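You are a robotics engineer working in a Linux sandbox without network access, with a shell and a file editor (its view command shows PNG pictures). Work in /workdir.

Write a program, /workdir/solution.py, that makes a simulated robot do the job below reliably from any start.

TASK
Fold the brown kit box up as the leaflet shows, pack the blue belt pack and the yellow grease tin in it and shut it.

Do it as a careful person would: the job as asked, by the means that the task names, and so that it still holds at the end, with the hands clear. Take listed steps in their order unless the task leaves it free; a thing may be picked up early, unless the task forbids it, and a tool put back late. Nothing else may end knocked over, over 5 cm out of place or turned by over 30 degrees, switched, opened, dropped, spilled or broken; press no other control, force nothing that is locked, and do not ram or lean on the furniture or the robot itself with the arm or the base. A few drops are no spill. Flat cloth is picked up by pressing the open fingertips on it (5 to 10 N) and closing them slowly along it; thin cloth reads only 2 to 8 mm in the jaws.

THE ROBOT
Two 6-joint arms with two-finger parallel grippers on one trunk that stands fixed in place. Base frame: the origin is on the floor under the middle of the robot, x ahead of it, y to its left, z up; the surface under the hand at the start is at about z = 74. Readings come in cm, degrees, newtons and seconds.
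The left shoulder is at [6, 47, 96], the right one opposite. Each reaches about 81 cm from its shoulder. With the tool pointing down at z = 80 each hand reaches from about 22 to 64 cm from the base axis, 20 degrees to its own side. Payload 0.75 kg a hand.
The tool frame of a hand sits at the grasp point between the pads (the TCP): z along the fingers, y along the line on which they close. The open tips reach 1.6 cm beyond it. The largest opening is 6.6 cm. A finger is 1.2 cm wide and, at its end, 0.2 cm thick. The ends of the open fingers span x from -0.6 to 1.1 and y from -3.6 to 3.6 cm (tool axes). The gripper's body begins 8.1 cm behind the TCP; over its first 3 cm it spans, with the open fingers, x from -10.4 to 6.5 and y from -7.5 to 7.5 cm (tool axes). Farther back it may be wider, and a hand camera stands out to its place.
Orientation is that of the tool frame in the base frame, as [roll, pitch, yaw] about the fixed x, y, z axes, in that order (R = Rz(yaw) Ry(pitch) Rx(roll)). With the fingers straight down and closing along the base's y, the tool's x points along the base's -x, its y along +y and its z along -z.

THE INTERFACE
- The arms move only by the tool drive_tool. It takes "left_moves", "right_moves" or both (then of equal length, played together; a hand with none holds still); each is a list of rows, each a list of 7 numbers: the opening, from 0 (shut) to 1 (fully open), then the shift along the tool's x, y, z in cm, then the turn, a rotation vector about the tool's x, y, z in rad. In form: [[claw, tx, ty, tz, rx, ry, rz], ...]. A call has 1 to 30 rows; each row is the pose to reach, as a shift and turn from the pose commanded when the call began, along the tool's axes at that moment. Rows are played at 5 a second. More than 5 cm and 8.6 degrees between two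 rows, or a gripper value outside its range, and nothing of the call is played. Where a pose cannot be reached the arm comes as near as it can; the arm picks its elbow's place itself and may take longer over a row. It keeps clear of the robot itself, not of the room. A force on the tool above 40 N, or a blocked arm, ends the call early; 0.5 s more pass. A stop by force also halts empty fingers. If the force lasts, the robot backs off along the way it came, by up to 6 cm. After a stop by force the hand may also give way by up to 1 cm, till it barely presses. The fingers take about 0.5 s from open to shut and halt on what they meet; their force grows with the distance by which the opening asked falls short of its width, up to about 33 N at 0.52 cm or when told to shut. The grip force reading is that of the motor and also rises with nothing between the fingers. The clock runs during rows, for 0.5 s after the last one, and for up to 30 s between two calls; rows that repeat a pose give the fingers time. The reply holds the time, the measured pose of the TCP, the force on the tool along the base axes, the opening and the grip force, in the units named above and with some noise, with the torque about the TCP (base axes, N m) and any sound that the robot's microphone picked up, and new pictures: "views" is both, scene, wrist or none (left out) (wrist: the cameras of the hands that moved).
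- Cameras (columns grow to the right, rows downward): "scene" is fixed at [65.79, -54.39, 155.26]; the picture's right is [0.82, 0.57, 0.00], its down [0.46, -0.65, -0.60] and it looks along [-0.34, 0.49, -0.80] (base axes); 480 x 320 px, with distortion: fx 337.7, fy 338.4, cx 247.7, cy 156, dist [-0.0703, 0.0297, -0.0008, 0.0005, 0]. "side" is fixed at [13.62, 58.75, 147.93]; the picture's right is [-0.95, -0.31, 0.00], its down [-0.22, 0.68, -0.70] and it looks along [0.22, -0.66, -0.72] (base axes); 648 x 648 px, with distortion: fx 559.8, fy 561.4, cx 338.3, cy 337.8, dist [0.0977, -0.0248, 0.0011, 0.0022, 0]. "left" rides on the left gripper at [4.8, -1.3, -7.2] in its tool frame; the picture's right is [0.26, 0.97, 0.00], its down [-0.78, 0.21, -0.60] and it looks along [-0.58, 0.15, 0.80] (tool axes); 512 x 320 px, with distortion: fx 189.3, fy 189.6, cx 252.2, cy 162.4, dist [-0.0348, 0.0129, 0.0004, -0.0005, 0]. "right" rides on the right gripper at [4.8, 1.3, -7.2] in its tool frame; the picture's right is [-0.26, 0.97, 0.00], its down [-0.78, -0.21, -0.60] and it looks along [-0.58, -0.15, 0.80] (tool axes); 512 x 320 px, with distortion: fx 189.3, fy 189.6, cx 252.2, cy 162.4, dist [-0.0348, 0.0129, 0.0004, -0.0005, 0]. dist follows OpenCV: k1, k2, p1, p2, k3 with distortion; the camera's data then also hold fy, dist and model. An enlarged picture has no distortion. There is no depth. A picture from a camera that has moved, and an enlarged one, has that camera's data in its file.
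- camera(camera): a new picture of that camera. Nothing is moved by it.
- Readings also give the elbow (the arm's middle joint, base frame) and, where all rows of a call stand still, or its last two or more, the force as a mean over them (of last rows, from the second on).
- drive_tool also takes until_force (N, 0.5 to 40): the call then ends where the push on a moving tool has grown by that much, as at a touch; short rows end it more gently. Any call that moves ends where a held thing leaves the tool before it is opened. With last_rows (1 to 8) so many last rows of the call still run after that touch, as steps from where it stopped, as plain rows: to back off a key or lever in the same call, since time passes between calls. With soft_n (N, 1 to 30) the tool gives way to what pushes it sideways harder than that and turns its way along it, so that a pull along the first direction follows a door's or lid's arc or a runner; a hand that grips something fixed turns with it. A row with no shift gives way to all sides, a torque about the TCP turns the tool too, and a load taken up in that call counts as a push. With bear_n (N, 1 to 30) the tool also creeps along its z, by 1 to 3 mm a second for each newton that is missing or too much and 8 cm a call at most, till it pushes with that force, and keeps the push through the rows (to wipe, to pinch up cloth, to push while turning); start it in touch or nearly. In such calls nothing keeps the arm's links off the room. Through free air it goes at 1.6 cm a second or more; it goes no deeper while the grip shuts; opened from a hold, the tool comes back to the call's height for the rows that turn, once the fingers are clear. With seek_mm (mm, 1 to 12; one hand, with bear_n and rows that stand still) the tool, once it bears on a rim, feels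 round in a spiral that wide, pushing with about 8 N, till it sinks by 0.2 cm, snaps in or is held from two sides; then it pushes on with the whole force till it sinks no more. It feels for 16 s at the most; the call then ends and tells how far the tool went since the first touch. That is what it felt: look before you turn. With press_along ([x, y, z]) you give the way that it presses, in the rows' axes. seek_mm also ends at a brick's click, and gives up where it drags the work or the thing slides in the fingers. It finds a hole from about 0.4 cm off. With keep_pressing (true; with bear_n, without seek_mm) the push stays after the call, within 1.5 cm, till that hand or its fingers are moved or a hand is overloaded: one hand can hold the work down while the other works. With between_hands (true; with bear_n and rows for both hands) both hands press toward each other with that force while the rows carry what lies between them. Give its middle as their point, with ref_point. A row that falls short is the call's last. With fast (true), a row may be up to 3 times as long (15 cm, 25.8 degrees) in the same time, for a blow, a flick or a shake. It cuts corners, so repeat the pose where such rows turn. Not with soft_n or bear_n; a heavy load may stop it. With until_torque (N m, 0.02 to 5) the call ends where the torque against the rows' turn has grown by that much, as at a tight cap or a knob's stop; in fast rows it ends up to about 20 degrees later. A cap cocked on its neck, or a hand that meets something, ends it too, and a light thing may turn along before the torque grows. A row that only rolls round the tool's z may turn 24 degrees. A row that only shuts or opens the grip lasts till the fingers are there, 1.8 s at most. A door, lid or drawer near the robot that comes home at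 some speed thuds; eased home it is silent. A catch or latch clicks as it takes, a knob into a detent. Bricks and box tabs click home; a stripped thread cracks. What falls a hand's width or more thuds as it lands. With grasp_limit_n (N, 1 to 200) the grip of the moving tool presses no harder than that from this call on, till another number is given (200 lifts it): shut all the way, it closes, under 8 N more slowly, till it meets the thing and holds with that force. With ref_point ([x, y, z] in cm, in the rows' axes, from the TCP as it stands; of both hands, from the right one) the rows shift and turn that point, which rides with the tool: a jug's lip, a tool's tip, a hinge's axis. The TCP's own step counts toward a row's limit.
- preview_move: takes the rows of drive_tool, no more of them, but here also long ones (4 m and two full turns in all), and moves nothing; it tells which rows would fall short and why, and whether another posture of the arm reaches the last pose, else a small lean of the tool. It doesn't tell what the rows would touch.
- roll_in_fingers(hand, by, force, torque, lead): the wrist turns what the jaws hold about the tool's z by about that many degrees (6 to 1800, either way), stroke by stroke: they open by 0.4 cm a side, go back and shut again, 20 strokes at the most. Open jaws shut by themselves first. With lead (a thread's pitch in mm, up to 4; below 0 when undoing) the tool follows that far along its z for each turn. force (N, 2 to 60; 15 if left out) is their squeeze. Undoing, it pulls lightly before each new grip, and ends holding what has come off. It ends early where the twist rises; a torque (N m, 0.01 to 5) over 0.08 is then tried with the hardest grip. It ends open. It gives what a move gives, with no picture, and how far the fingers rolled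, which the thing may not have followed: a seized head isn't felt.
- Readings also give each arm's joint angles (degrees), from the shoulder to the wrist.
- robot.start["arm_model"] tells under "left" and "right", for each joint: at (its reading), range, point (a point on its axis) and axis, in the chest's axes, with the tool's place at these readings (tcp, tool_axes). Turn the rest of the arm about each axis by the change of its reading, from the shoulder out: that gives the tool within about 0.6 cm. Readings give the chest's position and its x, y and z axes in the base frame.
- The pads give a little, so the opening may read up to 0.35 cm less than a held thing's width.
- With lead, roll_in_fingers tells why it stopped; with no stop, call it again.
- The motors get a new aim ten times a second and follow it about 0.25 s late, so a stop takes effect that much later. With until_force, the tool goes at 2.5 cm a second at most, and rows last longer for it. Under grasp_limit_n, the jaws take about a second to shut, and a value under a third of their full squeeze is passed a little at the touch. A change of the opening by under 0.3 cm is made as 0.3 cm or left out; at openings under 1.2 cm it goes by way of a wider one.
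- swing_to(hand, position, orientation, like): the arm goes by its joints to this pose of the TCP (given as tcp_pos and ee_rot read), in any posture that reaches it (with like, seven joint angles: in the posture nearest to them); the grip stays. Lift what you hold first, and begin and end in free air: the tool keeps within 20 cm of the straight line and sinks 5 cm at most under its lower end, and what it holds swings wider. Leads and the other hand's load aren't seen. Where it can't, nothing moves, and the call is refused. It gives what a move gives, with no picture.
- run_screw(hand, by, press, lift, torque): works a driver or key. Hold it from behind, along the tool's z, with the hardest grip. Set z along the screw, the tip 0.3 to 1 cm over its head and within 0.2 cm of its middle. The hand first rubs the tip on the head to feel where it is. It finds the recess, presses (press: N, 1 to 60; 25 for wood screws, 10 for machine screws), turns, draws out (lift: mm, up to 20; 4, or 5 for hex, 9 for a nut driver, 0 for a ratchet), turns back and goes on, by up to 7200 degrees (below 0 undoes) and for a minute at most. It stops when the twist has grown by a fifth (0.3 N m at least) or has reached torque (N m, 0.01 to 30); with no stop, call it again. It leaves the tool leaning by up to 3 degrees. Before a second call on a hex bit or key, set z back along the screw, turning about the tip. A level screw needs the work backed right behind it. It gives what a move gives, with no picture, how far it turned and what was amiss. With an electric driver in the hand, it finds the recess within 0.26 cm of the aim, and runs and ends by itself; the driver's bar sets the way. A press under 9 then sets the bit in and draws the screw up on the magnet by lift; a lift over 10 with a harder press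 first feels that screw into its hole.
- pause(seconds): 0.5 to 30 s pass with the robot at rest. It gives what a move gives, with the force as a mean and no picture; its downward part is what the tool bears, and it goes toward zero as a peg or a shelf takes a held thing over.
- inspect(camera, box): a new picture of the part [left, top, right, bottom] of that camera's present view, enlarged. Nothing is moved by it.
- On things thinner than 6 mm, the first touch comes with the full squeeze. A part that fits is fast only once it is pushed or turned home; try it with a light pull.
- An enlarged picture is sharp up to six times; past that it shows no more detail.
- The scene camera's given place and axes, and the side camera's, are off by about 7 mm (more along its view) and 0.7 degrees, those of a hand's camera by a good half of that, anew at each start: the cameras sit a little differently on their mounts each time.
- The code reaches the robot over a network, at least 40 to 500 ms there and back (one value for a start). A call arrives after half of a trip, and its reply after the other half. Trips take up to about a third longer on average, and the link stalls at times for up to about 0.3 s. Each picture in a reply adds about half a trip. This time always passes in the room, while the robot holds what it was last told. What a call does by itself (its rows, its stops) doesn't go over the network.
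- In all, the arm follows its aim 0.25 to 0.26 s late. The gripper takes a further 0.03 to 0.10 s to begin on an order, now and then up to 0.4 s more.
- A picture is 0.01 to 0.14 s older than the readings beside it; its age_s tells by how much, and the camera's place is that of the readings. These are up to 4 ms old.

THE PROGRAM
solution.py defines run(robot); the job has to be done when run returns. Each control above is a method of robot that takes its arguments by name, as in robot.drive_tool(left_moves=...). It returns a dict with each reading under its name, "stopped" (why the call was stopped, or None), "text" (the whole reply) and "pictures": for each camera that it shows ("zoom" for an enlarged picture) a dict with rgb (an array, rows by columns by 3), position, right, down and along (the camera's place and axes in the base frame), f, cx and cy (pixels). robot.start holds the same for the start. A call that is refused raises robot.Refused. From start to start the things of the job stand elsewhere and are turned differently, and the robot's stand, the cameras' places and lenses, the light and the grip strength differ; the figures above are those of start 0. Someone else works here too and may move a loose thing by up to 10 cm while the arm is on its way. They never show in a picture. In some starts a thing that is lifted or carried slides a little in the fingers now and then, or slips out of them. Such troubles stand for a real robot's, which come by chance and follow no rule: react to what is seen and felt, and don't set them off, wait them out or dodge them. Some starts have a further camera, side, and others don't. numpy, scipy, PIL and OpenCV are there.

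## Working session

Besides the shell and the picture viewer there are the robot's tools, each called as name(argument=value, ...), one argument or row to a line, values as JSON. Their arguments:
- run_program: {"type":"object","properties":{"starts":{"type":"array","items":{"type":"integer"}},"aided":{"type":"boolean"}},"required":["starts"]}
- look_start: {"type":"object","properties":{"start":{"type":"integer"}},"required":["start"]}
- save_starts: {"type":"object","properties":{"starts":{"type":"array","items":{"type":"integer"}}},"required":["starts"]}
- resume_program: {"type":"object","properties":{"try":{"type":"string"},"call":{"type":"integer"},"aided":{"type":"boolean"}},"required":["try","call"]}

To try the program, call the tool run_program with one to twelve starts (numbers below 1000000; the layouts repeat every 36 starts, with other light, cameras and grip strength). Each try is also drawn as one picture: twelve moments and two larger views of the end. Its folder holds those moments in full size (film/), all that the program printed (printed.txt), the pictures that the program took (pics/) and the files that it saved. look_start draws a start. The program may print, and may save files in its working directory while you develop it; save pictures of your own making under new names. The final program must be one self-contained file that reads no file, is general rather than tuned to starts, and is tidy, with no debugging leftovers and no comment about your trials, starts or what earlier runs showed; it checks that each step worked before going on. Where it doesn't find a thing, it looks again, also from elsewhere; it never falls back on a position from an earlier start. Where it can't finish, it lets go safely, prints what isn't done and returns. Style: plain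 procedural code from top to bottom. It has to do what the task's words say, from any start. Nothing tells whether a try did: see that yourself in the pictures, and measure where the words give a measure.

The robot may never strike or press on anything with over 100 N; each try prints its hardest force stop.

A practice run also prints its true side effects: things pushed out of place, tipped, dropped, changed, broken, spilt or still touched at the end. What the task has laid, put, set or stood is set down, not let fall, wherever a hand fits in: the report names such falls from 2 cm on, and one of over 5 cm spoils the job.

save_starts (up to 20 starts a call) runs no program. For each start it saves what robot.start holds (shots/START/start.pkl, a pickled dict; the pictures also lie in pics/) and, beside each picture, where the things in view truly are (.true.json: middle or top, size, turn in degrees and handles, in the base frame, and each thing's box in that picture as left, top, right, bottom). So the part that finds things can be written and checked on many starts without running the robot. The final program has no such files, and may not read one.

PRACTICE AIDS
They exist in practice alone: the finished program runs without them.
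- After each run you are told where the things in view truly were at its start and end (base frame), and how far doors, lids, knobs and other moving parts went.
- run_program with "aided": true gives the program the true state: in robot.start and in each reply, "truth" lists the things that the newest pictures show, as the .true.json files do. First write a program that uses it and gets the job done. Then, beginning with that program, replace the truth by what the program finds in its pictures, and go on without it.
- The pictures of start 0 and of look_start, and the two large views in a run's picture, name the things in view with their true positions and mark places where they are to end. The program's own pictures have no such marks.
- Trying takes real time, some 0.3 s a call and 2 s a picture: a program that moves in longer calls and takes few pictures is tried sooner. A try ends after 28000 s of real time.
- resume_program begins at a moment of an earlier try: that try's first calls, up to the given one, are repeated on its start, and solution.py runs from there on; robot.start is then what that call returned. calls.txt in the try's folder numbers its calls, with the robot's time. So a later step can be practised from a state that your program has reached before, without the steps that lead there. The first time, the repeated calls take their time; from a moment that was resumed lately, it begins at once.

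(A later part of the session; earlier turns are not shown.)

View /workdir/v/a.png

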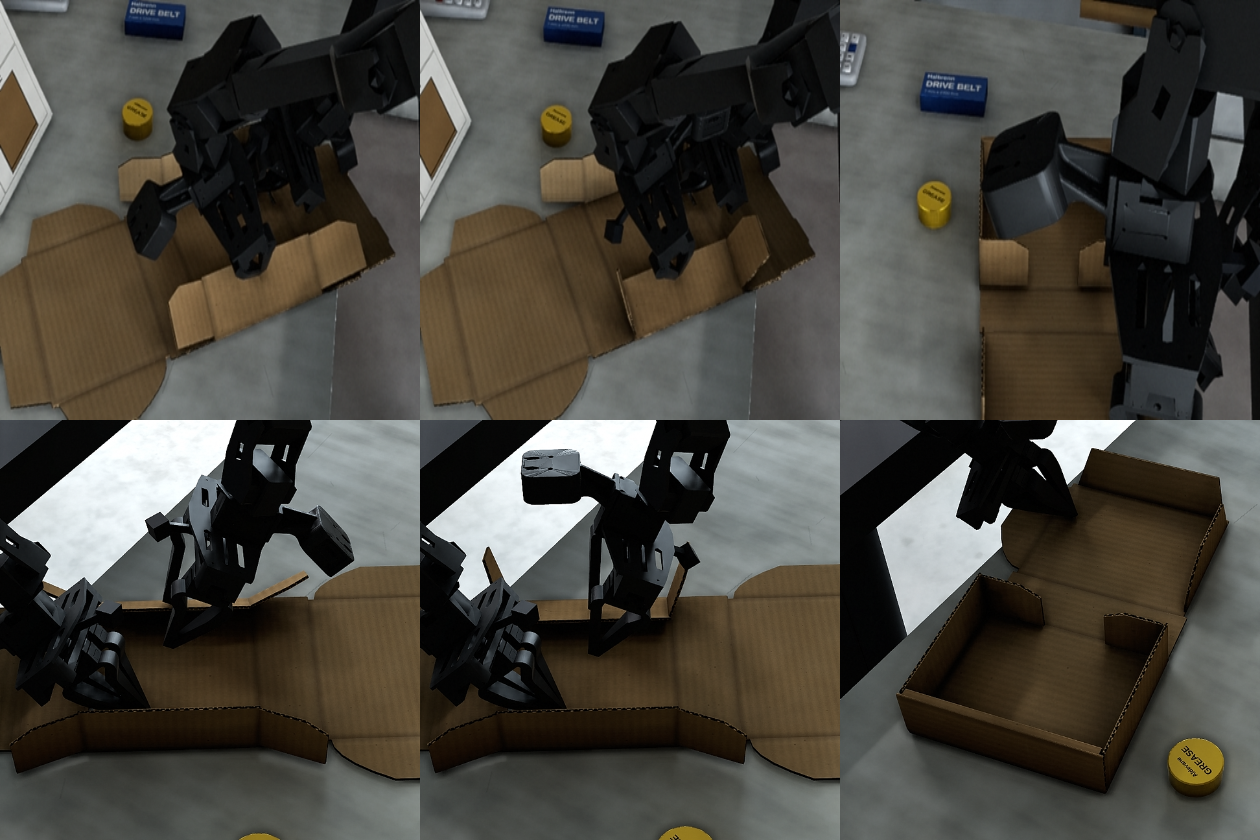

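```bash
cd /workdir && cat src/g_plan.py
```

```text
# ---------------------------------------------------------------- finding room for both hands

HOLD_FORCE = 18
HOLDING = attitudes((0, 15, 30, 43), 8)
FLOOR_PLACES = grid((-6, -3, 0, 3, 6), (-5.5, -2, 2, 5.5))
LID_PLACES = grid((-6, -3, 0, 3, 6), (16.5, 19.5, 22.5, 25))


def stop(tip, R, grip, side=0, push=(0, 0, 0), bends=None):
    """A place for a fingertip, with the tool's axes and a force to exert, all in the box frame.
    The stops that tell how the card is bent at that moment are the ones checked for room."""
    return SimpleNamespace(tip=vec(*tip), R=R, grip=grip, side=side, push=vec(*push), bends=bends)


def in_world(s, pose=None):
    R, t = box_axes(pose)
    tcp = s.tip - s.R @ (TIP + vec(0, s.side * s.grip * OPENING / 2, 0))
    return t + R @ tcp, R @ s.R, s.grip, R @ s.push


def tip_drop(R):
    """How far a fingertip's lowest corner lies under its middle."""
    return 0.62 * abs(R[2, 0]) + 0.1 * abs(R[2, 1]) + 0.04


def bundle(ways, cards):
    """Ways (cost, stops) as arrays, with what it costs each hand to pass the card at each checked stop."""
    keys = [[s for s in stops if s.bends is not None] for _, stops in ways]
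    tip, R, grip, side, push = (np.array([[getattr(s, field) for s in stops] for stops in keys])
                                for field in ("tip", "R", "grip", "side", "push"))
    tcp = tip - R @ TIP - R[..., 1] * (side * grip * OPENING / 2)[..., None]
    costs = {}
    for hand in HANDS:
        centres = hand_balls(hand, tcp, R, grip)
        gaps = [card_gap(centres[:, k], *trees) for k, trees in enumerate(cards)]
        costs[hand] = vec(*(cost for cost, _ in ways)) + tightness(np.min(gaps, 0), 2)
    return SimpleNamespace(stops=[stops for _, stops in ways], costs=costs, tip=tip, tcp=tcp, R=R, grip=grip, push=push)


def holds_on(places, force=HOLD_FORCE):
    """Ways in which shut fingers may press on the card; staying where a hand presses already is the cheapest."""
    ways = [(0.5 * np.arccos(-R[2, 2]), [stop((x, y, CARD + tip_drop(R)), R, 0, 0, -force * UP, {})])
            for x, y in places for R in HOLDING]
    held = [now.arm[hand].hold for hand in HANDS if now.arm[hand].hold]
    return ways + [(-0.5, [s]) for s in held if length(places - s.tip[:2]).min() < 1]


def make_job(name, ways, holds, state):
    """A piece of work for one hand while the other holds the card, with the creases as in state.
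    Each help by that other hand comes with the checked stops of the work during which it is given."""
    bends = [s.bends for s in ways[0][1] if s.bends is not None]
    points = [card_points({**state, **bent}) for bent in bends]
    cards = [(raised(whole), raised(card_points({**state, **bent}, bent))) for whole, bent in zip(points, bends)]
    around = [(raised(np.vstack(points)),)] * sum(s.bends is not None for s in holds[0][1])
    work = bundle(ways, cards)
    holds = bundle(holds, around)
    for plan in now.failed:  # a way that has been tried in vain, and those much like it, are less welcome
        if plan.job.name == name:
            work.costs[plan.hand] += 0.5 * np.exp(-4 * np.abs(work.R - work.R[plan.index]).max((1, 2, 3)))
            holds.costs[OTHER[plan.hand]] += 0.4 * (length(holds.tip[:, 0] - plan.helps[0][0].tip) < 1)
    return SimpleNamespace(name=name, work=work, helps=[(holds, slice(None))], card=np.vstack(points)[::3])


def table_gap(points):
    return (points @ now.table.inward - now.table.corner).min(-1)


def postures(hand, ways, pose, index=slice(None)):
    R, t = box_axes(pose)
    return inverse(hand, ways.tcp[index] @ R.T + t, R @ ways.R[index])


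def rate(hand, ways, pose, things, limit=np.inf, most=500):
    """The ways that a hand can take with the box at a pose, cheapest first: index, cost and the balls swept."""
    R, t = box_axes(pose)
    index = np.flatnonzero(ways.costs[hand] < limit)
    q = postures(hand, ways, pose, index)
    cost = ways.costs[hand][index] + joint_cost(q).max(1)
    cost[np.abs(np.diff(q, axis=1)).max((1, 2), initial=0) > 1.5] = np.inf
    keep = np.argsort(cost)[:min(most, np.sum(cost < limit))]
    index, q, cost = index[keep], q[keep], cost[keep]
    swept, tips = balls(hand, q, ways.grip[index]), ways.tip[index] @ R.T + t
    cost += tightness(room_gap(swept, things).min(1), 2)
    cost += np.where(tips[..., 2] < TABLE + 1, tightness(table_gap(tips) + 1, 3), 0).max(1)
    q = q - now.arm[hand].offset + joint_torques(hand, q, ways.push[index] @ R.T) / STIFFNESS
    told = balls(hand, q, ways.grip[index])  # the robot guards itself by the postures that it is told to take
    cost += tightness((plate_gap(told) - RADII).min((1, 2)), 1.3)
    cost += tightness(np.degrees(Q_HIGH - q).min((1, 2)) - 2.5, 2)
    hardest = told[:, [np.argmax(length(ways.push[0]))]]
    order = np.argsort(cost)[:np.sum(cost < limit)]
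    return index[order], cost[order], np.concatenate([swept, hardest], 1)[order]


def card_room(points, pose):
    """The cost of having card at these points of the box frame, for the leaflet and the robot's plate."""
    R, t = box_axes(pose)
    points = points @ R.T + t
    gaps = np.r_[leaflet_gap(points) + 0.5, plate_gap(points[points[:, 2] > TABLE + SLOT])]
    return 0.5 * tightness(gaps.min(), 2.5)


def choose(job, pose, things, limit=np.inf):
    """The best hand and way for a job, and the best ways for the other hand to help."""
    best = SimpleNamespace(job=job, cost=limit, hand=None)
    base = card_room(job.card, pose)
    if job.name in SIZES:
        match_grasps(job, pose)
    for hand in HANDS if base < limit else ():
        works = rate(hand, job.work, pose, things, best.cost - base)
        if len(works[0]) == 0:
            continue
        rated = [rate(OTHER[hand], ways, pose, things, best.cost - base - works[1][0]) for ways, _ in job.helps]
        for i, cost, swept in list(zip(*works))[:12]:
            total, helps = base + cost, []
            for (ways, during), (index, costs, held) in zip(job.helps, rated):
                twist = np.cross(job.work.tip[i] - ways.tip[index, :1], job.work.push[i])[:, during, 2]
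                costs = costs + np.abs(twist).max(1, initial=0) / 50
                near = np.flatnonzero(total + costs < best.cost)
                if len(near) == 0:
                    break
                costs = costs[near] + tightness(arm_gap(held[near], swept[during]).min(1) - 1.5, 3)
                total, helps = total + costs.min(), helps + [ways.stops[index[near[costs.argmin()]]]]
            if total < best.cost and len(helps) == len(rated):
                best = SimpleNamespace(job=job, cost=total, hand=hand, index=i, stops=job.work.stops[i], swept=swept,
                                       helps=helps)
    return best


def approach(hand, s, above=1.5):
    p, R, grip, _ = in_world(s)
    q = inverse(hand, p + UP * above, R)
    if np.isnan(q).any():
        raise Trouble("the %s hand can't reach" % hand)
    travel(hand, q, grip)


def follow(hand, stops, pace=0.8, **options):
    play({hand: line(hand, [in_world(s) for s in stops], pace)}, **options)


def bearing(hand, push=(0, 0, 0)):
    """Rows for the holding hand to bear down, and to push sideways as well."""
    arm = now.arm[hand]
    return line(hand, [(*forward(hand, arm.q), arm.grip, way(*(arm.hold.push + push)))])


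def touch_down(hand, s):
    """Set the fingers lightly on a place; tell whether they came to rest at its height."""
    approach(hand, s)
    follow(hand, [stop(s.tip, s.R, 0, 0, -2 * UP)], 0.6)
    now.arm[hand].hold = s
    return abs(tip_at(hand)[2] - s.tip[2]) < 0.55


def take_hold(plan):
    """Have the other hand hold the card for a plan; tell whether it does so where it should."""
    holder, s = OTHER[plan.hand], plan.helps[0][0]
    if now.arm[holder].hold is s and length(tip_at(holder) - s.tip) < 1:
        follow(holder, [s], rest=0)
        return True
    let_go(holder)
    retire(plan.hand)
    landed = touch_down(holder, s)
    if landed:
        play({holder: bearing(holder)})
    else:
        retire(holder)
    before = world(*s.tip)
    look_at_box()
    return landed and now.arm[holder].hold is s and length(world(*s.tip) - before) < 1
```

```bash
cd /workdir && cat src/j_pack.py
```

```text
# ---------------------------------------------------------------- carrying the loose things

GRIP_SKEWS = (0, 14, -14, 28, -28, 42, -42)
RELEASE = 5.9  # how far the jaws open to let a thing go


def pose_in_box(pose):
    return vec(*in_box(vec(*pose[:2], TABLE))[:2], pose[2] - now.box[2])


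def grasps(thing, poses, floor, width, card):
    """Ways down to a thing that lies in one of some poses of the box frame, with the pose and the skew of each."""
    def stops(x, y, heading, skew):
        R = along_edge(rot_z(heading)[:, 1], skew, 1, 0)
        tip = vec(x, y, floor + tip_drop(R)) + 0.9 * R[:, 2] * (1, 1, 0)
        return [stop(tip + UP * height, R, width / OPENING, bends={}) for height in (8.5 - floor, 0.3)]

    headings = np.radians(np.arange(0, 360, 180 if thing.size[0] > OPENING else 20))
    options = list(product(poses, headings, GRIP_SKEWS))
    ways = bundle([(abs(skew) / 80, stops(x, y, yaw + heading, skew)) for (x, y, yaw), heading, skew in options],
                  [(raised(card),)] * 2)
    ways.poses, _, ways.skews = zip(*options)
    return ways


def carry_job(thing, targets, floor):
    """Ways to take a thing, wherever the box may be by then, and ways to set it down in one of some poses."""
    card, others = card_points(), [other for other in now.things if other is not thing]
    picks = grasps(thing, [pose_in_box(thing.pose)], 0, OPENING, card[:0])
    picks.rated = {hand: rate(hand, picks, now.box, others) for hand in HANDS}
    puts = grasps(thing, targets, floor, RELEASE, card)
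    return SimpleNamespace(name=thing.name, thing=thing, picks=picks, puts=puts, helps=[], card=card[::3],
                           tree=raised(card))


def match_grasps(job, pose):
    """To stay level, a thing has to be taken and set down with the same skew: pair each way of setting it down
    with the best such way of taking it, with the box at a pose."""
    R, t = box_axes(pose)
    job.work = SimpleNamespace(**{**vars(job.puts), "costs": {}, "picks": {}})
    for hand, (index, costs, swept) in job.picks.rated.items():
        costs = 0.5 * costs + tightness(card_gap((swept - t) @ R, job.tree).min(1, initial=9) - 0.5, 2)
        cheapest = {job.picks.skews[index[k]]: (costs[k], job.picks.stops[index[k]]) for k in np.argsort(-costs)}
        extra, job.work.picks[hand] = zip(*(cheapest.get(skew, (np.inf, None)) for skew in job.puts.skews))
        job.work.costs[hand] = job.puts.costs[hand] + extra


def take_aim(hand, thing, pick):
    """Look at a thing from over it with the hand that is to take it. Give the way down to where it is seen,
    or None if it is too far from where it was."""
    approach(hand, pick[0], 0)
    before = pose_in_box(thing.pose)
    look_at_thing(thing, hand)
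    *shift, twist = pose_in_box(thing.pose) - before
    twist = ((twist + np.pi / 2) % np.pi - np.pi / 2) * (thing.size[0] > OPENING)
    if length(shift) > 2 or abs(twist) > 0.2:
        return None
    return [stop(s.tip + (*shift, 0), rot_z(twist) @ s.R, s.grip) for s in pick]


def gripping(s, push=0):
    return stop(s.tip, s.R, 0, 0, -push * UP)


def holding(hand, thing):
    return abs(jaws(hand) - (thing.size[1] - 0.2)) < 0.6


def set_down(hand, thing, stops):
    """Carry what a hand holds over a place and lower it there; tell whether it has come there in the fingers."""
    things, now.things = now.things, [other for other in now.things if other is not thing]
    now.arm[hand].load = thing.size[0] / 2 + 1
    try:
        p, R = forward(hand, now.arm[hand].q)
        play({hand: line(hand, [(p + UP * max(stops[0].tip[2] - tip_at(hand)[2], 0), R, 0)], 1.2)}, carrying=True)
        if holding(hand, thing):
            play({hand: route(hand, inverse(hand, *in_world(gripping(stops[0]))[:2]), 0)}, carrying=True)
            follow(hand, [gripping(stops[1], 2)], rest=2, carrying=True)
        return holding(hand, thing)
    except Trouble as trouble:
        print("The %s hasn't come to its place, since %s" % (thing.name, trouble))
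        return False
    finally:
        now.things, now.arm[hand].load = things, 0


def carry(plan):
    """Take a thing and set it down, or else put it back; tell whether it has been set down as planned."""
    hand, thing, put = plan.hand, plan.job.thing, plan.stops
    let_go(hand)
    retire(OTHER[hand])
    pick = take_aim(hand, thing, plan.job.work.picks[hand][plan.index])
    if not pick:
        return False
    approach(hand, pick[0], 0)
    follow(hand, pick, rest=2)
    if tip_at(hand)[2] - pick[1].tip[2] < 0.9:
        follow(hand, [gripping(pick[1])], rest=4)
    place = next((stops for stops in (put, put, pick) if holding(hand, thing) and set_down(hand, thing, stops)), None)
    p, R = forward(hand, now.arm[hand].q)
    height = put[0].tip[2] - tip_at(hand)[2]
    play({hand: line(hand, [(p, R, RELEASE / OPENING)])}, rest=3)
    play({hand: line(hand, [(p + UP * max(height, 0), R, RELEASE / OPENING)])}, rest=0)
    if place is put:
        x, y, yaw = plan.job.work.poses[plan.index]
        thing.pose = vec(*world(x, y, 0)[:2], yaw + now.box[2])
    return place is put


def free_places(thing, keep_clear):
    """Poses in the box frame, out of the way, where a thing can lie on the table away from some points."""
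    spots = grid(range(24, 58, 2), range(-44, 1, 2), (TABLE,))
    free = cKDTree(keep_clear[:, :2]).query(spots[:, :2])[0] > thing.size[0] / 2 + 3
    free &= (table_gap(spots) > 8) & (leaflet_gap(spots) > 9)
    for other in now.things:
        free &= thing_gap(other, spots) > (9 if other is not thing else 1)
    spots = sorted(spots[free], key=lambda spot: -length(spot[:2] - (32, 0)))
    return [pose_in_box(vec(x, y, yaw)) for x, y, _ in spots[:24:3] for yaw in np.radians((0, 45, 90, 135))]


def set_aside(thing, keep_clear):
    """Put a thing on a free place of the table; tell whether that worked."""
    for _ in range(4):
        places = free_places(thing, keep_clear)
        plan = places and choose(carry_job(thing, places, 0), now.box, now.things)
        if not (plan and plan.hand):
            return False
        if carry(plan):
            return True
    return False


def top_of(thing, pose):
    """Points over a thing's top, as it lies in the box in some pose."""
    spots = grid(*(np.linspace(-side / 2, side / 2, int(side) + 2) for side in thing.size[:2]), (CARD + thing.size[2],))
    if thing.size[0] < OPENING:
        spots = spots[length(spots[:, :2]) < thing.size[0] / 2 + 0.15]
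    return spots @ rot_z(pose[2]).T + (*pose[:2], 0)


def draw_free(thing):
    """Press on a thing that can't be grasped where it lies, and draw it along the table to where it can."""
    def cost_after(shift):
        R, t = box_axes()
        tops = np.array([top_of(thing, start + share * shift) for share in np.linspace(0, 1, 8)])
        gaps = [cKDTree(card[:, :2]).query(tops[..., :2])[0], leaflet_gap(tops @ R.T + t), table_gap(tops @ R.T + t)]
        gaps = np.min(gaps + [thing_gap(other, tops @ R.T + t) for other in others], (0, 2))
        picks = grasps(thing, [start + shift], 0, OPENING, card)
        costs = np.concatenate([rate(hand, picks, now.box, others)[1] for hand in HANDS])
        return costs.min(initial=np.inf) + 4 / (1 + gaps[-1]) if gaps.min() > min(gaps[0] - 0.3, 1.5) else np.inf

    def stops(shift, ahead, R):
        place, steeper = vec(*start[:2], thing.size[2]) + ahead * unit(shift), frame(R[:, 2] - 0.3 * UP, R[:, 1])
        return [stop(tip + UP * tip_drop(A), A, 0, 0, -4 * UP, {}) for tip, A in ((place, R), (place + shift, steeper))]

    start, card, others = pose_in_box(thing.pose), card_points(), [other for other in now.things if other is not thing]
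    shifts = [far * rot_z(heading)[0] for far in (6, 10, 14) for heading in np.radians(np.arange(0, 360, 30))]
    easiest = sorted(zip(map(cost_after, shifts), shifts), key=lambda option: option[0])[:10]
    ways = [(cost + ahead, stops(shift, ahead, R))
            for (cost, shift), ahead, R in product(easiest, (0, 0.8), attitudes((0, 25, 42, 52), 8))]
    job = SimpleNamespace(name="draw", work=bundle(ways, [(raised(card),)] * 2), helps=[], card=card)
    plan = choose(job, now.box, others)
    if plan.hand:
        let_go(plan.hand)
        retire(OTHER[plan.hand])
        if touch_down(plan.hand, plan.stops[0]):
            follow(plan.hand, plan.stops, rest=2)
            thing.pose = vec(*world(*plan.stops[1].tip)[:2], thing.pose[2])
        let_go(plan.hand)
        look_at_thing(thing, plan.hand)
        look_at_box()


def pack_job(name, state):
    """A thing goes into the left or the right half of the box, as far as can be from what is there already."""
    def gap(pose):
        return min([cdist(top_of(thing, pose), top).min() for top in now.packed] + [1.5])

    thing = next(thing for thing in now.things if thing.name == name)
    poses = [vec(x, 0.4, np.pi / 2) for x in (3.6, -3.6) + (5, -5) * len(now.packed)]
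    return carry_job(thing, [pose for pose in poses if gap(pose) == max(map(gap, poses))], CARD)


def pack(plan):
    """Carry a thing into the box; it is packed if it is then seen there, clear of where the wings and the flap go."""
    thing = plan.job.thing
    carry(plan)
    look_at_thing(thing, plan.hand)
    look_at_box()
    top = top_of(thing, pose_in_box(thing.pose))
    if np.abs(top[:, 0]).max() < 8.6 and np.abs(top[:, 1] - 0.7).max() < 7:
        now.packed.append(top)
        now.things = [other for other in now.things if other is not thing]
```

```bash
cd /workdir && cat src/i_fold.py
```

```text
# ---------------------------------------------------------------- raising walls, wings and the flap

PRISE_FORCE, PRESS_FORCE = 12, 30
SKEWS = (0, 12, -12, 24, -24, 36, -36, 46, -46)
# For each kind of panel: how far it is bent, with what force at the most, and the angle at which it then rests.
FOLDS = {"side": (170, 22, 90), "wing": (172, 15, 92), "flap": (136, 9, 75), "top": (120, 0, 0)}


def along_edge(out, skew, side, lean):
    """Axes for a hand whose fingers close across an edge, with the finger on one side outermost:
    tilted along the edge by skew, and outward by lean."""
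    skew, lean = np.radians([skew, lean])
    down = -np.sin(lean) * out - np.cos(lean) * UP
    return frame(np.cos(skew) * down + np.sin(skew) * vec(-out[1], out[0], 0),
                 side * (np.cos(lean) * out - np.sin(lean) * UP))


def spoke(out, angle):
    return out * np.cos(np.radians(angle)) + UP * np.sin(np.radians(angle))


def hinge(name):
    """The foot of a crease's middle, the way out from it, and how far out the edge lies that it is lifted by."""
    panel = PANELS["inner" if name == "top" else name]
    return panel.pivot * (1, 1, 0), panel.out, ((panel.outline - panel.pivot[:2]) @ panel.out[:2]).max()


def prise_stops(name, shift, R, side):
    """The outer finger comes down on the table and slides against a flat panel's edge."""
    root, out, width = hinge(name)
    root = root + shift * PANELS[name].axis + UP * tip_drop(R)
    return [stop(root + out * (width + 0.8) + 0.3 * UP, R, 1, side, bends={}),
            stop(root + out * (width + 0.8), R, 1, side, -2.5 * UP),
            stop(root + out * width, R, 1, side, -6 * out - 2 * UP),
            stop(root + width * spoke(out, 20), R, 1, side, -PRISE_FORCE * out, {name: 20}),
            stop(root + width * spoke(out, 60), R, 1, side, bends={name: 60})]


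def crease_stops(name, shift, R, side):
    """The outer finger gets under a lifted panel and turns it well past upright, since card springs back."""
    def at(radius, angle, rise, push=(0, 0, 0), bends=None):
        return stop(root + radius * spoke(out, angle) + UP * rise, R, 1, side, push, bends)

    (root, out, width), most = hinge(name), FOLDS[kind(name)][0]
    root = root + shift * PANELS[name].axis + UP * tip_drop(R)
    stops = [at(width + 0.9, 0, 0.35, bends={name: 20})]
    stops += [at(width, a, -1.4, -3 * out, {name: a} if a == 90 else None) for a in range(20, 91, 14)]
    stops += [at(width - 1.4, a, 0.4 * np.sin(np.radians(a - 90)), a / 30 * spoke(out, a + 90),
                 {name: a} if a == most else None)
              for a in np.linspace(90, most, 6)[1:]]
    return stops + [at(width, most - 25, 0.6), at(width, min(115, most - 25), 2.2, bends={name: 90})]


def panel_job(name, state):
    out = PANELS[name].out
    shifts = -out[0] * vec(1, 3) if name in WINGS else (0, -3, 3)
    leans = ((7, 10), (7, 0), (14, 10), (14, 22))  # for prising, and for creasing
    ways = [(abs(skew) / 90 + abs(shift) / 15 + (lean > 7) * 0.15 + (second != 10) * 0.2,
             prise_stops(name, shift, along_edge(out, skew, side, lean), side)
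             + crease_stops(name, shift, along_edge(out, skew, side, second), side))
            for shift, skew, side, (lean, second) in product(shifts, SKEWS, (1, -1), leans)]
    job = make_job(name, ways, holds_on(LID_PLACES if "lid" in chain(name) else FLOOR_PLACES), state)
    job.helps[0][0].push += PRISE_FORCE * out  # the hand that holds will push back as well
    return job


def prise_once(hand, name, stops, top, force):
    """Press a fingertip against a panel's edge and lift it by friction; tell how high it got."""
    (_, out, width), R, side, holder = hinge(name), stops[0].R, stops[0].side, OTHER[hand]

    def at(angle, facing, lift):
        press = force * np.interp(facing, (45, 75), (1, 0.3))
        return stop(root + width * spoke(out, angle), R, 1, side,
                    lift * spoke(out, facing + 90) - press * spoke(out, 0.9 * facing))

    play({hand: line(hand, [in_world(s) for s in stops[:2]], 0.5)}, rest=0)
    play({hand: line(hand, [in_world(stops[2])], 0.5), holder: bearing(holder, 3 * out)})
    start, held = tip_at(hand, side) - width * out, tip_at(holder)
    root, angle = start, 0
    arc = [at(0, 0, -1)] + [at(a, a, a / 4) for a in (4, 8, 12)]
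    for _ in range(9):
        counter = 0.75 * force * out * np.cos(np.radians(angle))
        play({hand: line(hand, [in_world(s) for s in arc], 0.6), holder: bearing(holder, counter)}, rest=0)
        here, root = tip_at(hand, side), start + out * np.clip((tip_at(holder) - held) @ out, -2, 0)
        along, high = (here - root) @ out, here[2] - root[2]
        if np.hypot(along, high) < width - 1:
            break
        angle = np.degrees(np.arctan2(high, along))
        if angle > top - 4:
            break
        arc = [at(min(angle + ahead, top), angle + 0.7 * ahead, 3.5) for ahead in (5, 10, 15)]
    clear = stops[0].tip + 0.2 * out + UP * (high + 0.3)
    back = [in_world(stop(p, R, 1, side)) for p in (here + 0.3 * (clear - here), clear)]
    play({hand: line(hand, back), holder: bearing(holder)}, rest=0)
    return angle


def prise(plan, top):
    """Bring the hand to a panel's edge, and lift that if it lies flat; tell whether there is room under it."""
    lifted = sum(now.angles[name] for name in chain("inner" if plan.job.name == "top" else plan.job.name)) > 14
    approach(plan.hand, plan.stops[5 * lifted], 1.2)
    return lifted or any(prise_once(plan.hand, plan.job.name, plan.stops, top, PRISE_FORCE + more) > 0.55 * top
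                         for more in (1, 4, 5))


def push_home(hand, s, most, near=0.3):
    """Push harder the way that a stop pushes, up to some force, till the finger has got near that stop."""
    arm, along = now.arm[hand], unit(s.push)
    while (s.tip - tip_at(hand, s.side)) @ along > near and length(arm.push) < most:
        play({hand: [step(arm.q, arm.grip, arm.push + 3 * way(*along))]}, rest=1)


def raise_panel(plan):
    """Lift a panel, crease it, and see how it stands."""
    hand, name = plan.hand, plan.job.name
    _, force, resting = FOLDS[kind(name)]
    if prise(plan, 56):
        follow(hand, plan.stops[5:-2], 0.7)
        push_home(hand, plan.stops[-3], force)
        follow(hand, plan.stops[-2:], rest=0)
        now.angles.update({name: resting, **ears_of(name, -38)})
    look_at_box(name)


# ---------------------------------------------------------------- turning the ears in

def ear_stops(name, first, side):
    """Take an ear between the pads and turn it round its crease. As card springs back, the hand then comes down
    astride the ear and the side wall, and squeezes the one against the other."""
    def radial(angle):
        return vec(-s * np.sin(np.radians(angle)), end * np.cos(np.radians(angle)), 0)

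    def pinch(angle, width, rise=0, push=0, bends=None):
        heading = np.clip(angle, 10, 105)
        across = radial(heading + 90)
        tip = root + 3.9 * radial(angle) + 0.6 * radial(heading) + UP * rise
        return stop(tip, frame(-UP, -side * across), width / OPENING, 0, push * across, bends)

    def astride(angle, rise=0, push=0, bends=None):
        tip = root + 3.8 * radial(angle) - 0.9 * radial(angle + 90) + (0.3 * s, 0, rise)
        width = np.interp(angle, (100, 120, 135), (11, 9.7, 9.4)) - s * tip[0]
        return stop(tip, square, width / OPENING, -side, push * radial(angle + 90), bends)

    _, s, end = name
    root, square = vec(9.15 * s, 7.32 * end, 2.9), frame(-UP, vec(side * s, 0, 0))
    stops = [pinch(first, 5.5, 3.5, bends={}), pinch(first, 5.5, bends={name: first}), pinch(max(first, 10), 0)]
    stops += [pinch(max(a, first), 0, 0, 1.5, {name: a} if a in (50, 115) else None) for a in (25, 50, 75, 100, 115)]
    stops += [pinch(90, 0), pinch(68, 0), pinch(68, 2), pinch(68, 2, 3.5, bends={name: 68}),
              astride(40, 3.5), astride(40)]
    stops += [astride(a, 0, (a - 60) / 20) for a in (70, 90, 105, 120, 135, 150)]
    squeeze = stop(root + (-0.7 * s, -3.5 * end, 0), square, 0, bends={name: 160, ("side", s): 90})
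    return stops + [squeeze, astride(135), astride(110), astride(80), astride(80, 3.5, bends={name: 90})]


def ear_job(name, state):
    return make_job(name, [(0, ear_stops(name, state[name], side)) for side in (1, -1)], holds_on(FLOOR_PLACES), state)


def turn_ear(plan):
    """Turn an ear in; unless the pads feel it both at first and at last, see where it is."""
    hand, name, stops = plan.hand, plan.job.name, plan.stops
    approach(hand, stops[0], 0.1)
    follow(hand, stops[:3], rest=3)
    felt = jaws(hand) > 0.08
    if felt:
        follow(hand, stops[3:20], rest=0)
        follow(hand, stops[20:21], rest=6, squeeze=8)
        felt = 0.6 < jaws(hand) < 2.8
        follow(hand, stops[21:], rest=0)
    else:
        follow(hand, stops[1::-1], rest=0)
    now.angles[name] = 90 if felt else 50
    look_at_box(None if felt else name)


# ---------------------------------------------------------------- the front wall and its roll

def lift_stops(R):
    """Pinch the upright inner wall, and carry it round the front wall's crease and part of the way back."""
    def at(angle, width, push=0, rise=0, bend=None):
        tip = vec(0, -7.66, 3.9 + rise + tip_drop(R)) + 5.3 * spoke(-BACK, angle)
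        return stop(tip, R, width / OPENING, 0, push * spoke(-BACK, angle + 90), bend and rolled(angle, bend))

    return ([at(0, 0, bend=90)] + [at(a, 0, 3) for a in (15, 30, 45, 60, 75)]
            + [at(90, 0, 4, bend=5), at(72, 0), at(55, 0), at(55, 2), at(55, 2, rise=3.5, bend=40)])


def lift_job(name, state):
    ways = [(abs(skew) / 90 + (lean > 7) * 0.15,
             prise_stops(name, 0, along_edge(-BACK, skew, side, lean), side)
             + crease_stops(name, 0, along_edge(-BACK, skew, side, 5), side)[:-2]
             + lift_stops(along_edge(-BACK, skew, side, 0)))
            for skew, side, lean in product(SKEWS, (1, -1), (7, 14))]
    return make_job(name, ways, holds_on(FLOOR_PLACES), {**state, "front": 0})


def lift_front(plan):
    """Raise the front wall by its inner wall, so that it stays up enough for fingers to get under it."""
    hand, lifting = plan.hand, plan.stops[-11:]
    if prise(plan, 72):
        follow(hand, plan.stops[5:-11] + lifting[:1], 0.7, rest=3)
        now.angles.update(rolled(0, 60))
        if jaws(hand) > 0.08:
            follow(hand, lifting[1:], 0.7, rest=0)
            now.angles.update(rolled(40, 42))
        else:
            follow(hand, [stop(lifting[0].tip + UP * rise, lifting[0].R, 0.3) for rise in (0, 4)], rest=0)
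    look_at_box("front")


def roll_stops(state, x, skew, side):
    """The inner finger bends the inner wall over, the outer one pushes the front wall upright, and only then is
    the inner wall rolled down behind the ears. In the end the double wall is loosely between the pads."""
    def at(y, z, width, lean=0, push=(0, 0), bends=None):
        R = along_edge(-BACK, skew, side, lean)
        return stop((x, y, z + tip_drop(R)), R, width / OPENING, -side, (0, *push), bends)

    def on_wall(front, bend, width=6, off=0, bends=None):
        normal = spoke(-BACK, front + bend + 90)
        tip = vec(0, -7.66, 0) + 5.9 * spoke(-BACK, front) + 3 * spoke(-BACK, front + bend) - (0.15 + off) * normal
        return at(*tip[1:], width, 30, (0, 0) if off else 1.5 * normal[1:], bends)

    front, bend = (state["front"], state["top"] + state["inner"]) if state["front"] > 10 else (40, 40)
    stops = [on_wall(front, bend, off=1.8, bends=rolled(front, bend))]
    stops += [on_wall(*angles) for angles in np.linspace((front, bend), (62, 102), 4)[:3]] + [on_wall(62, 102, 4.2)]
    stops += [at(-6, 6.5, 4.2, 30, (1.5, -1.5)), at(-4.45, 6.5, 4.2, 30, (5, -1.5), rolled(90, 80))]
    stops += [at(-4.5, 6.3, 4.2, 28, (1, -1.5)), at(-4.35, 5.2, 4, 18, (0.5, -2)), at(-4.5, 4.2, 3.7, 8, (0, -2.5)),
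              at(-4.9, 3.1, 3.3, 2, (-1, -2)), at(-5.4, 2.2, 2.9, 0, (-1.5, -1.5)), at(-5.3, 0.8, 3, push=(0, -2))]
    return stops + [at(-6.3, 0.7, 1.6, push=(-1, -2)), at(-6.95, 0.7, 0.75, push=(0, -1), bends=rolled(90, 180)),
                    at(-6.3, 0.8, 2.2), at(-6.3, 7, 2.2, bends=rolled(90, 180))]


def roll_job(name, state):
    """While one hand holds the rolled wall, the other presses on its top. Its fingertips lie across the wall,
    level or lower inside, so that they bear on the inner wall; with more skew they would dig into the card."""
    ways = [(abs(skew) / 60 + abs(x) / 20, roll_stops(state, x, skew, side))
            for x, skew, side in product((0, 4, -4), SKEWS[:5], (1, -1))]
    job = make_job(name, ways, holds_on(FLOOR_PLACES), state)
    presses = [(abs(skew) / 150 + (lean / 60) ** 2,
                [stop((x, -6.95, 5.7 + tip_drop(R)), R, 0, 0, -PRESS_FORCE * UP, {})])
               for x, skew, side, lean in product((-7, -4, 0, 4, 7), SKEWS[:7], (1, -1), (-4, -14, -26, -38))
               for R in [along_edge(-BACK, skew, side, lean) @ rot_z(np.pi / 2)]]
    shut = {**state, **rolled(90, 180)}
    cards = raised(card_points(shut)), raised(card_points(shut, ["front", *SIDES]))
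    job.helps.append((bundle(presses, [cards]), [2, 3]))
    return job


def bear(hand, s, force, rest, limit=35):
    """Press down at a stop with some force, or with less if the reading would pass a limit."""
    most = length(now.arm[hand].push) + limit - length(now.reading[hand + "_force"])
    follow(hand, [stop(s.tip, s.R, 0, 0, -min(force, most) * UP)], 0.5, rest=rest)


def land_on_wall(hand, press, y):
    s = stop((press.tip[0], y, press.tip[2]), press.R, 0)
    follow(hand, [stop(s.tip + 1.2 * UP, s.R, 0)], 0.5, rest=0)
    bear(hand, s, 6, 1)
    return s


def leave_wall(hand, s):
    follow(hand, [stop(s.tip + rise * (UP - s.R[:, 2]), s.R, 0) for rise in (0.15, 1.6)], 0.6)


def seat_wall(hand, press, outer_face):
    """The tabs click before the inner wall is right down, so press it down at two more places across its top."""
    for inward in (0.7, 0.4):
        s = land_on_wall(hand, press, outer_face + inward)
        for limit in (21, 31):
            if tip_at(hand)[2] > s.tip[2] - 0.85:
                bear(hand, s, 45, 2, limit)
        leave_wall(hand, s)


def press_tabs(hand, stops, press):
    """Press on the rolled wall's top with the other hand, here and there across it and ever harder, while the jaws
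    hold it loosely, till the tabs click. The press stays on till the first hand has left."""
    presser = OTHER[hand]
    let_go(presser)
    approach(presser, press)
    outer_face = tip_at(hand, -stops[0].side)[1]
    for inward in (0.7, 0.4, 1.0, 0.15, 1.3):
        s = land_on_wall(presser, press, outer_face + inward)
        for force, width in ((20, 1.0), (27, 1.0), (31, 0.6), (31, 1.05), (35, 0.6), (35, 1.05)):
            if now.clicks < 2 and tip_at(presser)[2] > s.tip[2] - 0.85:
                play({hand: [step(now.arm[hand].q, width / OPENING)]}, rest=2)
                bear(presser, s, force, 2)
        if now.clicks >= 2:
            bear(presser, s, 15, 0)
            outer_face = tip_at(hand, -stops[0].side)[1]
            follow(hand, stops[1:], rest=0)
            bear(presser, s, 32, 2)
            leave_wall(presser, s)
            return seat_wall(presser, press, outer_face)
        leave_wall(presser, s)


def roll_in(plan):
    """Push the front wall up till it is felt to meet the sides, roll the inner wall in and have it pressed home."""
    hand, side = plan.hand, plan.stops[0].side
    approach(hand, plan.stops[0], 0.1)
    follow(hand, plan.stops[:7], 0.7, rest=2)
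    aside = np.clip(tip_at(hand, -side)[1] + 7.8, -0.7, 0.7) * BACK
    stops = [stop(s.tip + aside, s.R, s.grip, side, s.push) for s in plan.stops[7:]]
    follow(hand, stops[:2], 0.7)
    for s in stops[2:6]:
        follow(hand, [s], 0.7)
        if tip_at(hand, side)[2] > s.tip[2] + 2:
            break
        push_home(hand, s, 10, 0.8)
    else:
        follow(hand, stops[6:8], 0.7, rest=3)
        now.angles.update(rolled(90, 180))
        press_tabs(hand, stops[7:], plan.helps[1][0])
    if now.clicks < 2:  # the inner wall springs back, and would hook a finger that went straight up
        x, _, z = tip_at(hand, side)
        way_out = ((-4.5, z), (-2.5, max(z, 2)), (-2, 6), (-4, 12))
        follow(hand, [stop((x, y, z), stops[5].R, 1 if y > -4.2 else 0.6, side) for y, z in way_out], rest=0)
        now.angles.update(rolled(50, 90))


def lock_front(plan):
    """The front wall is locked once both tabs have clicked home, whatever else happens."""
    now.clicks = 0
    try:
        roll_in(plan)
    finally:
        if now.clicks >= 2:
            now.locked = [name for name in PANELS if kind(name) in ("front", "top", "inner", "side")]
            now.locked += [("ear", s, -1) for s in (1, -1)]
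            now.angles.update(dict.fromkeys(now.locked, 90))
    look_at_box(None if now.locked else "front")
```

```bash
cd /workdir && cat src/[a-y]_*.py > solution.py && python3 dev/unused.py; python3 -c "import ast;ast.parse(open('solution.py').read())"; grep -n "truth\|open(\|pickle\|imwrite" solution.py | grep -v still_open; wc -l solution.py; rm -rf v/src_121; cp -r src v/src_121
```

```text
unused top ['run']
pack_job ['state']
unused attrs {None}
bad blank runs 0 2316
2315 solution.py
```

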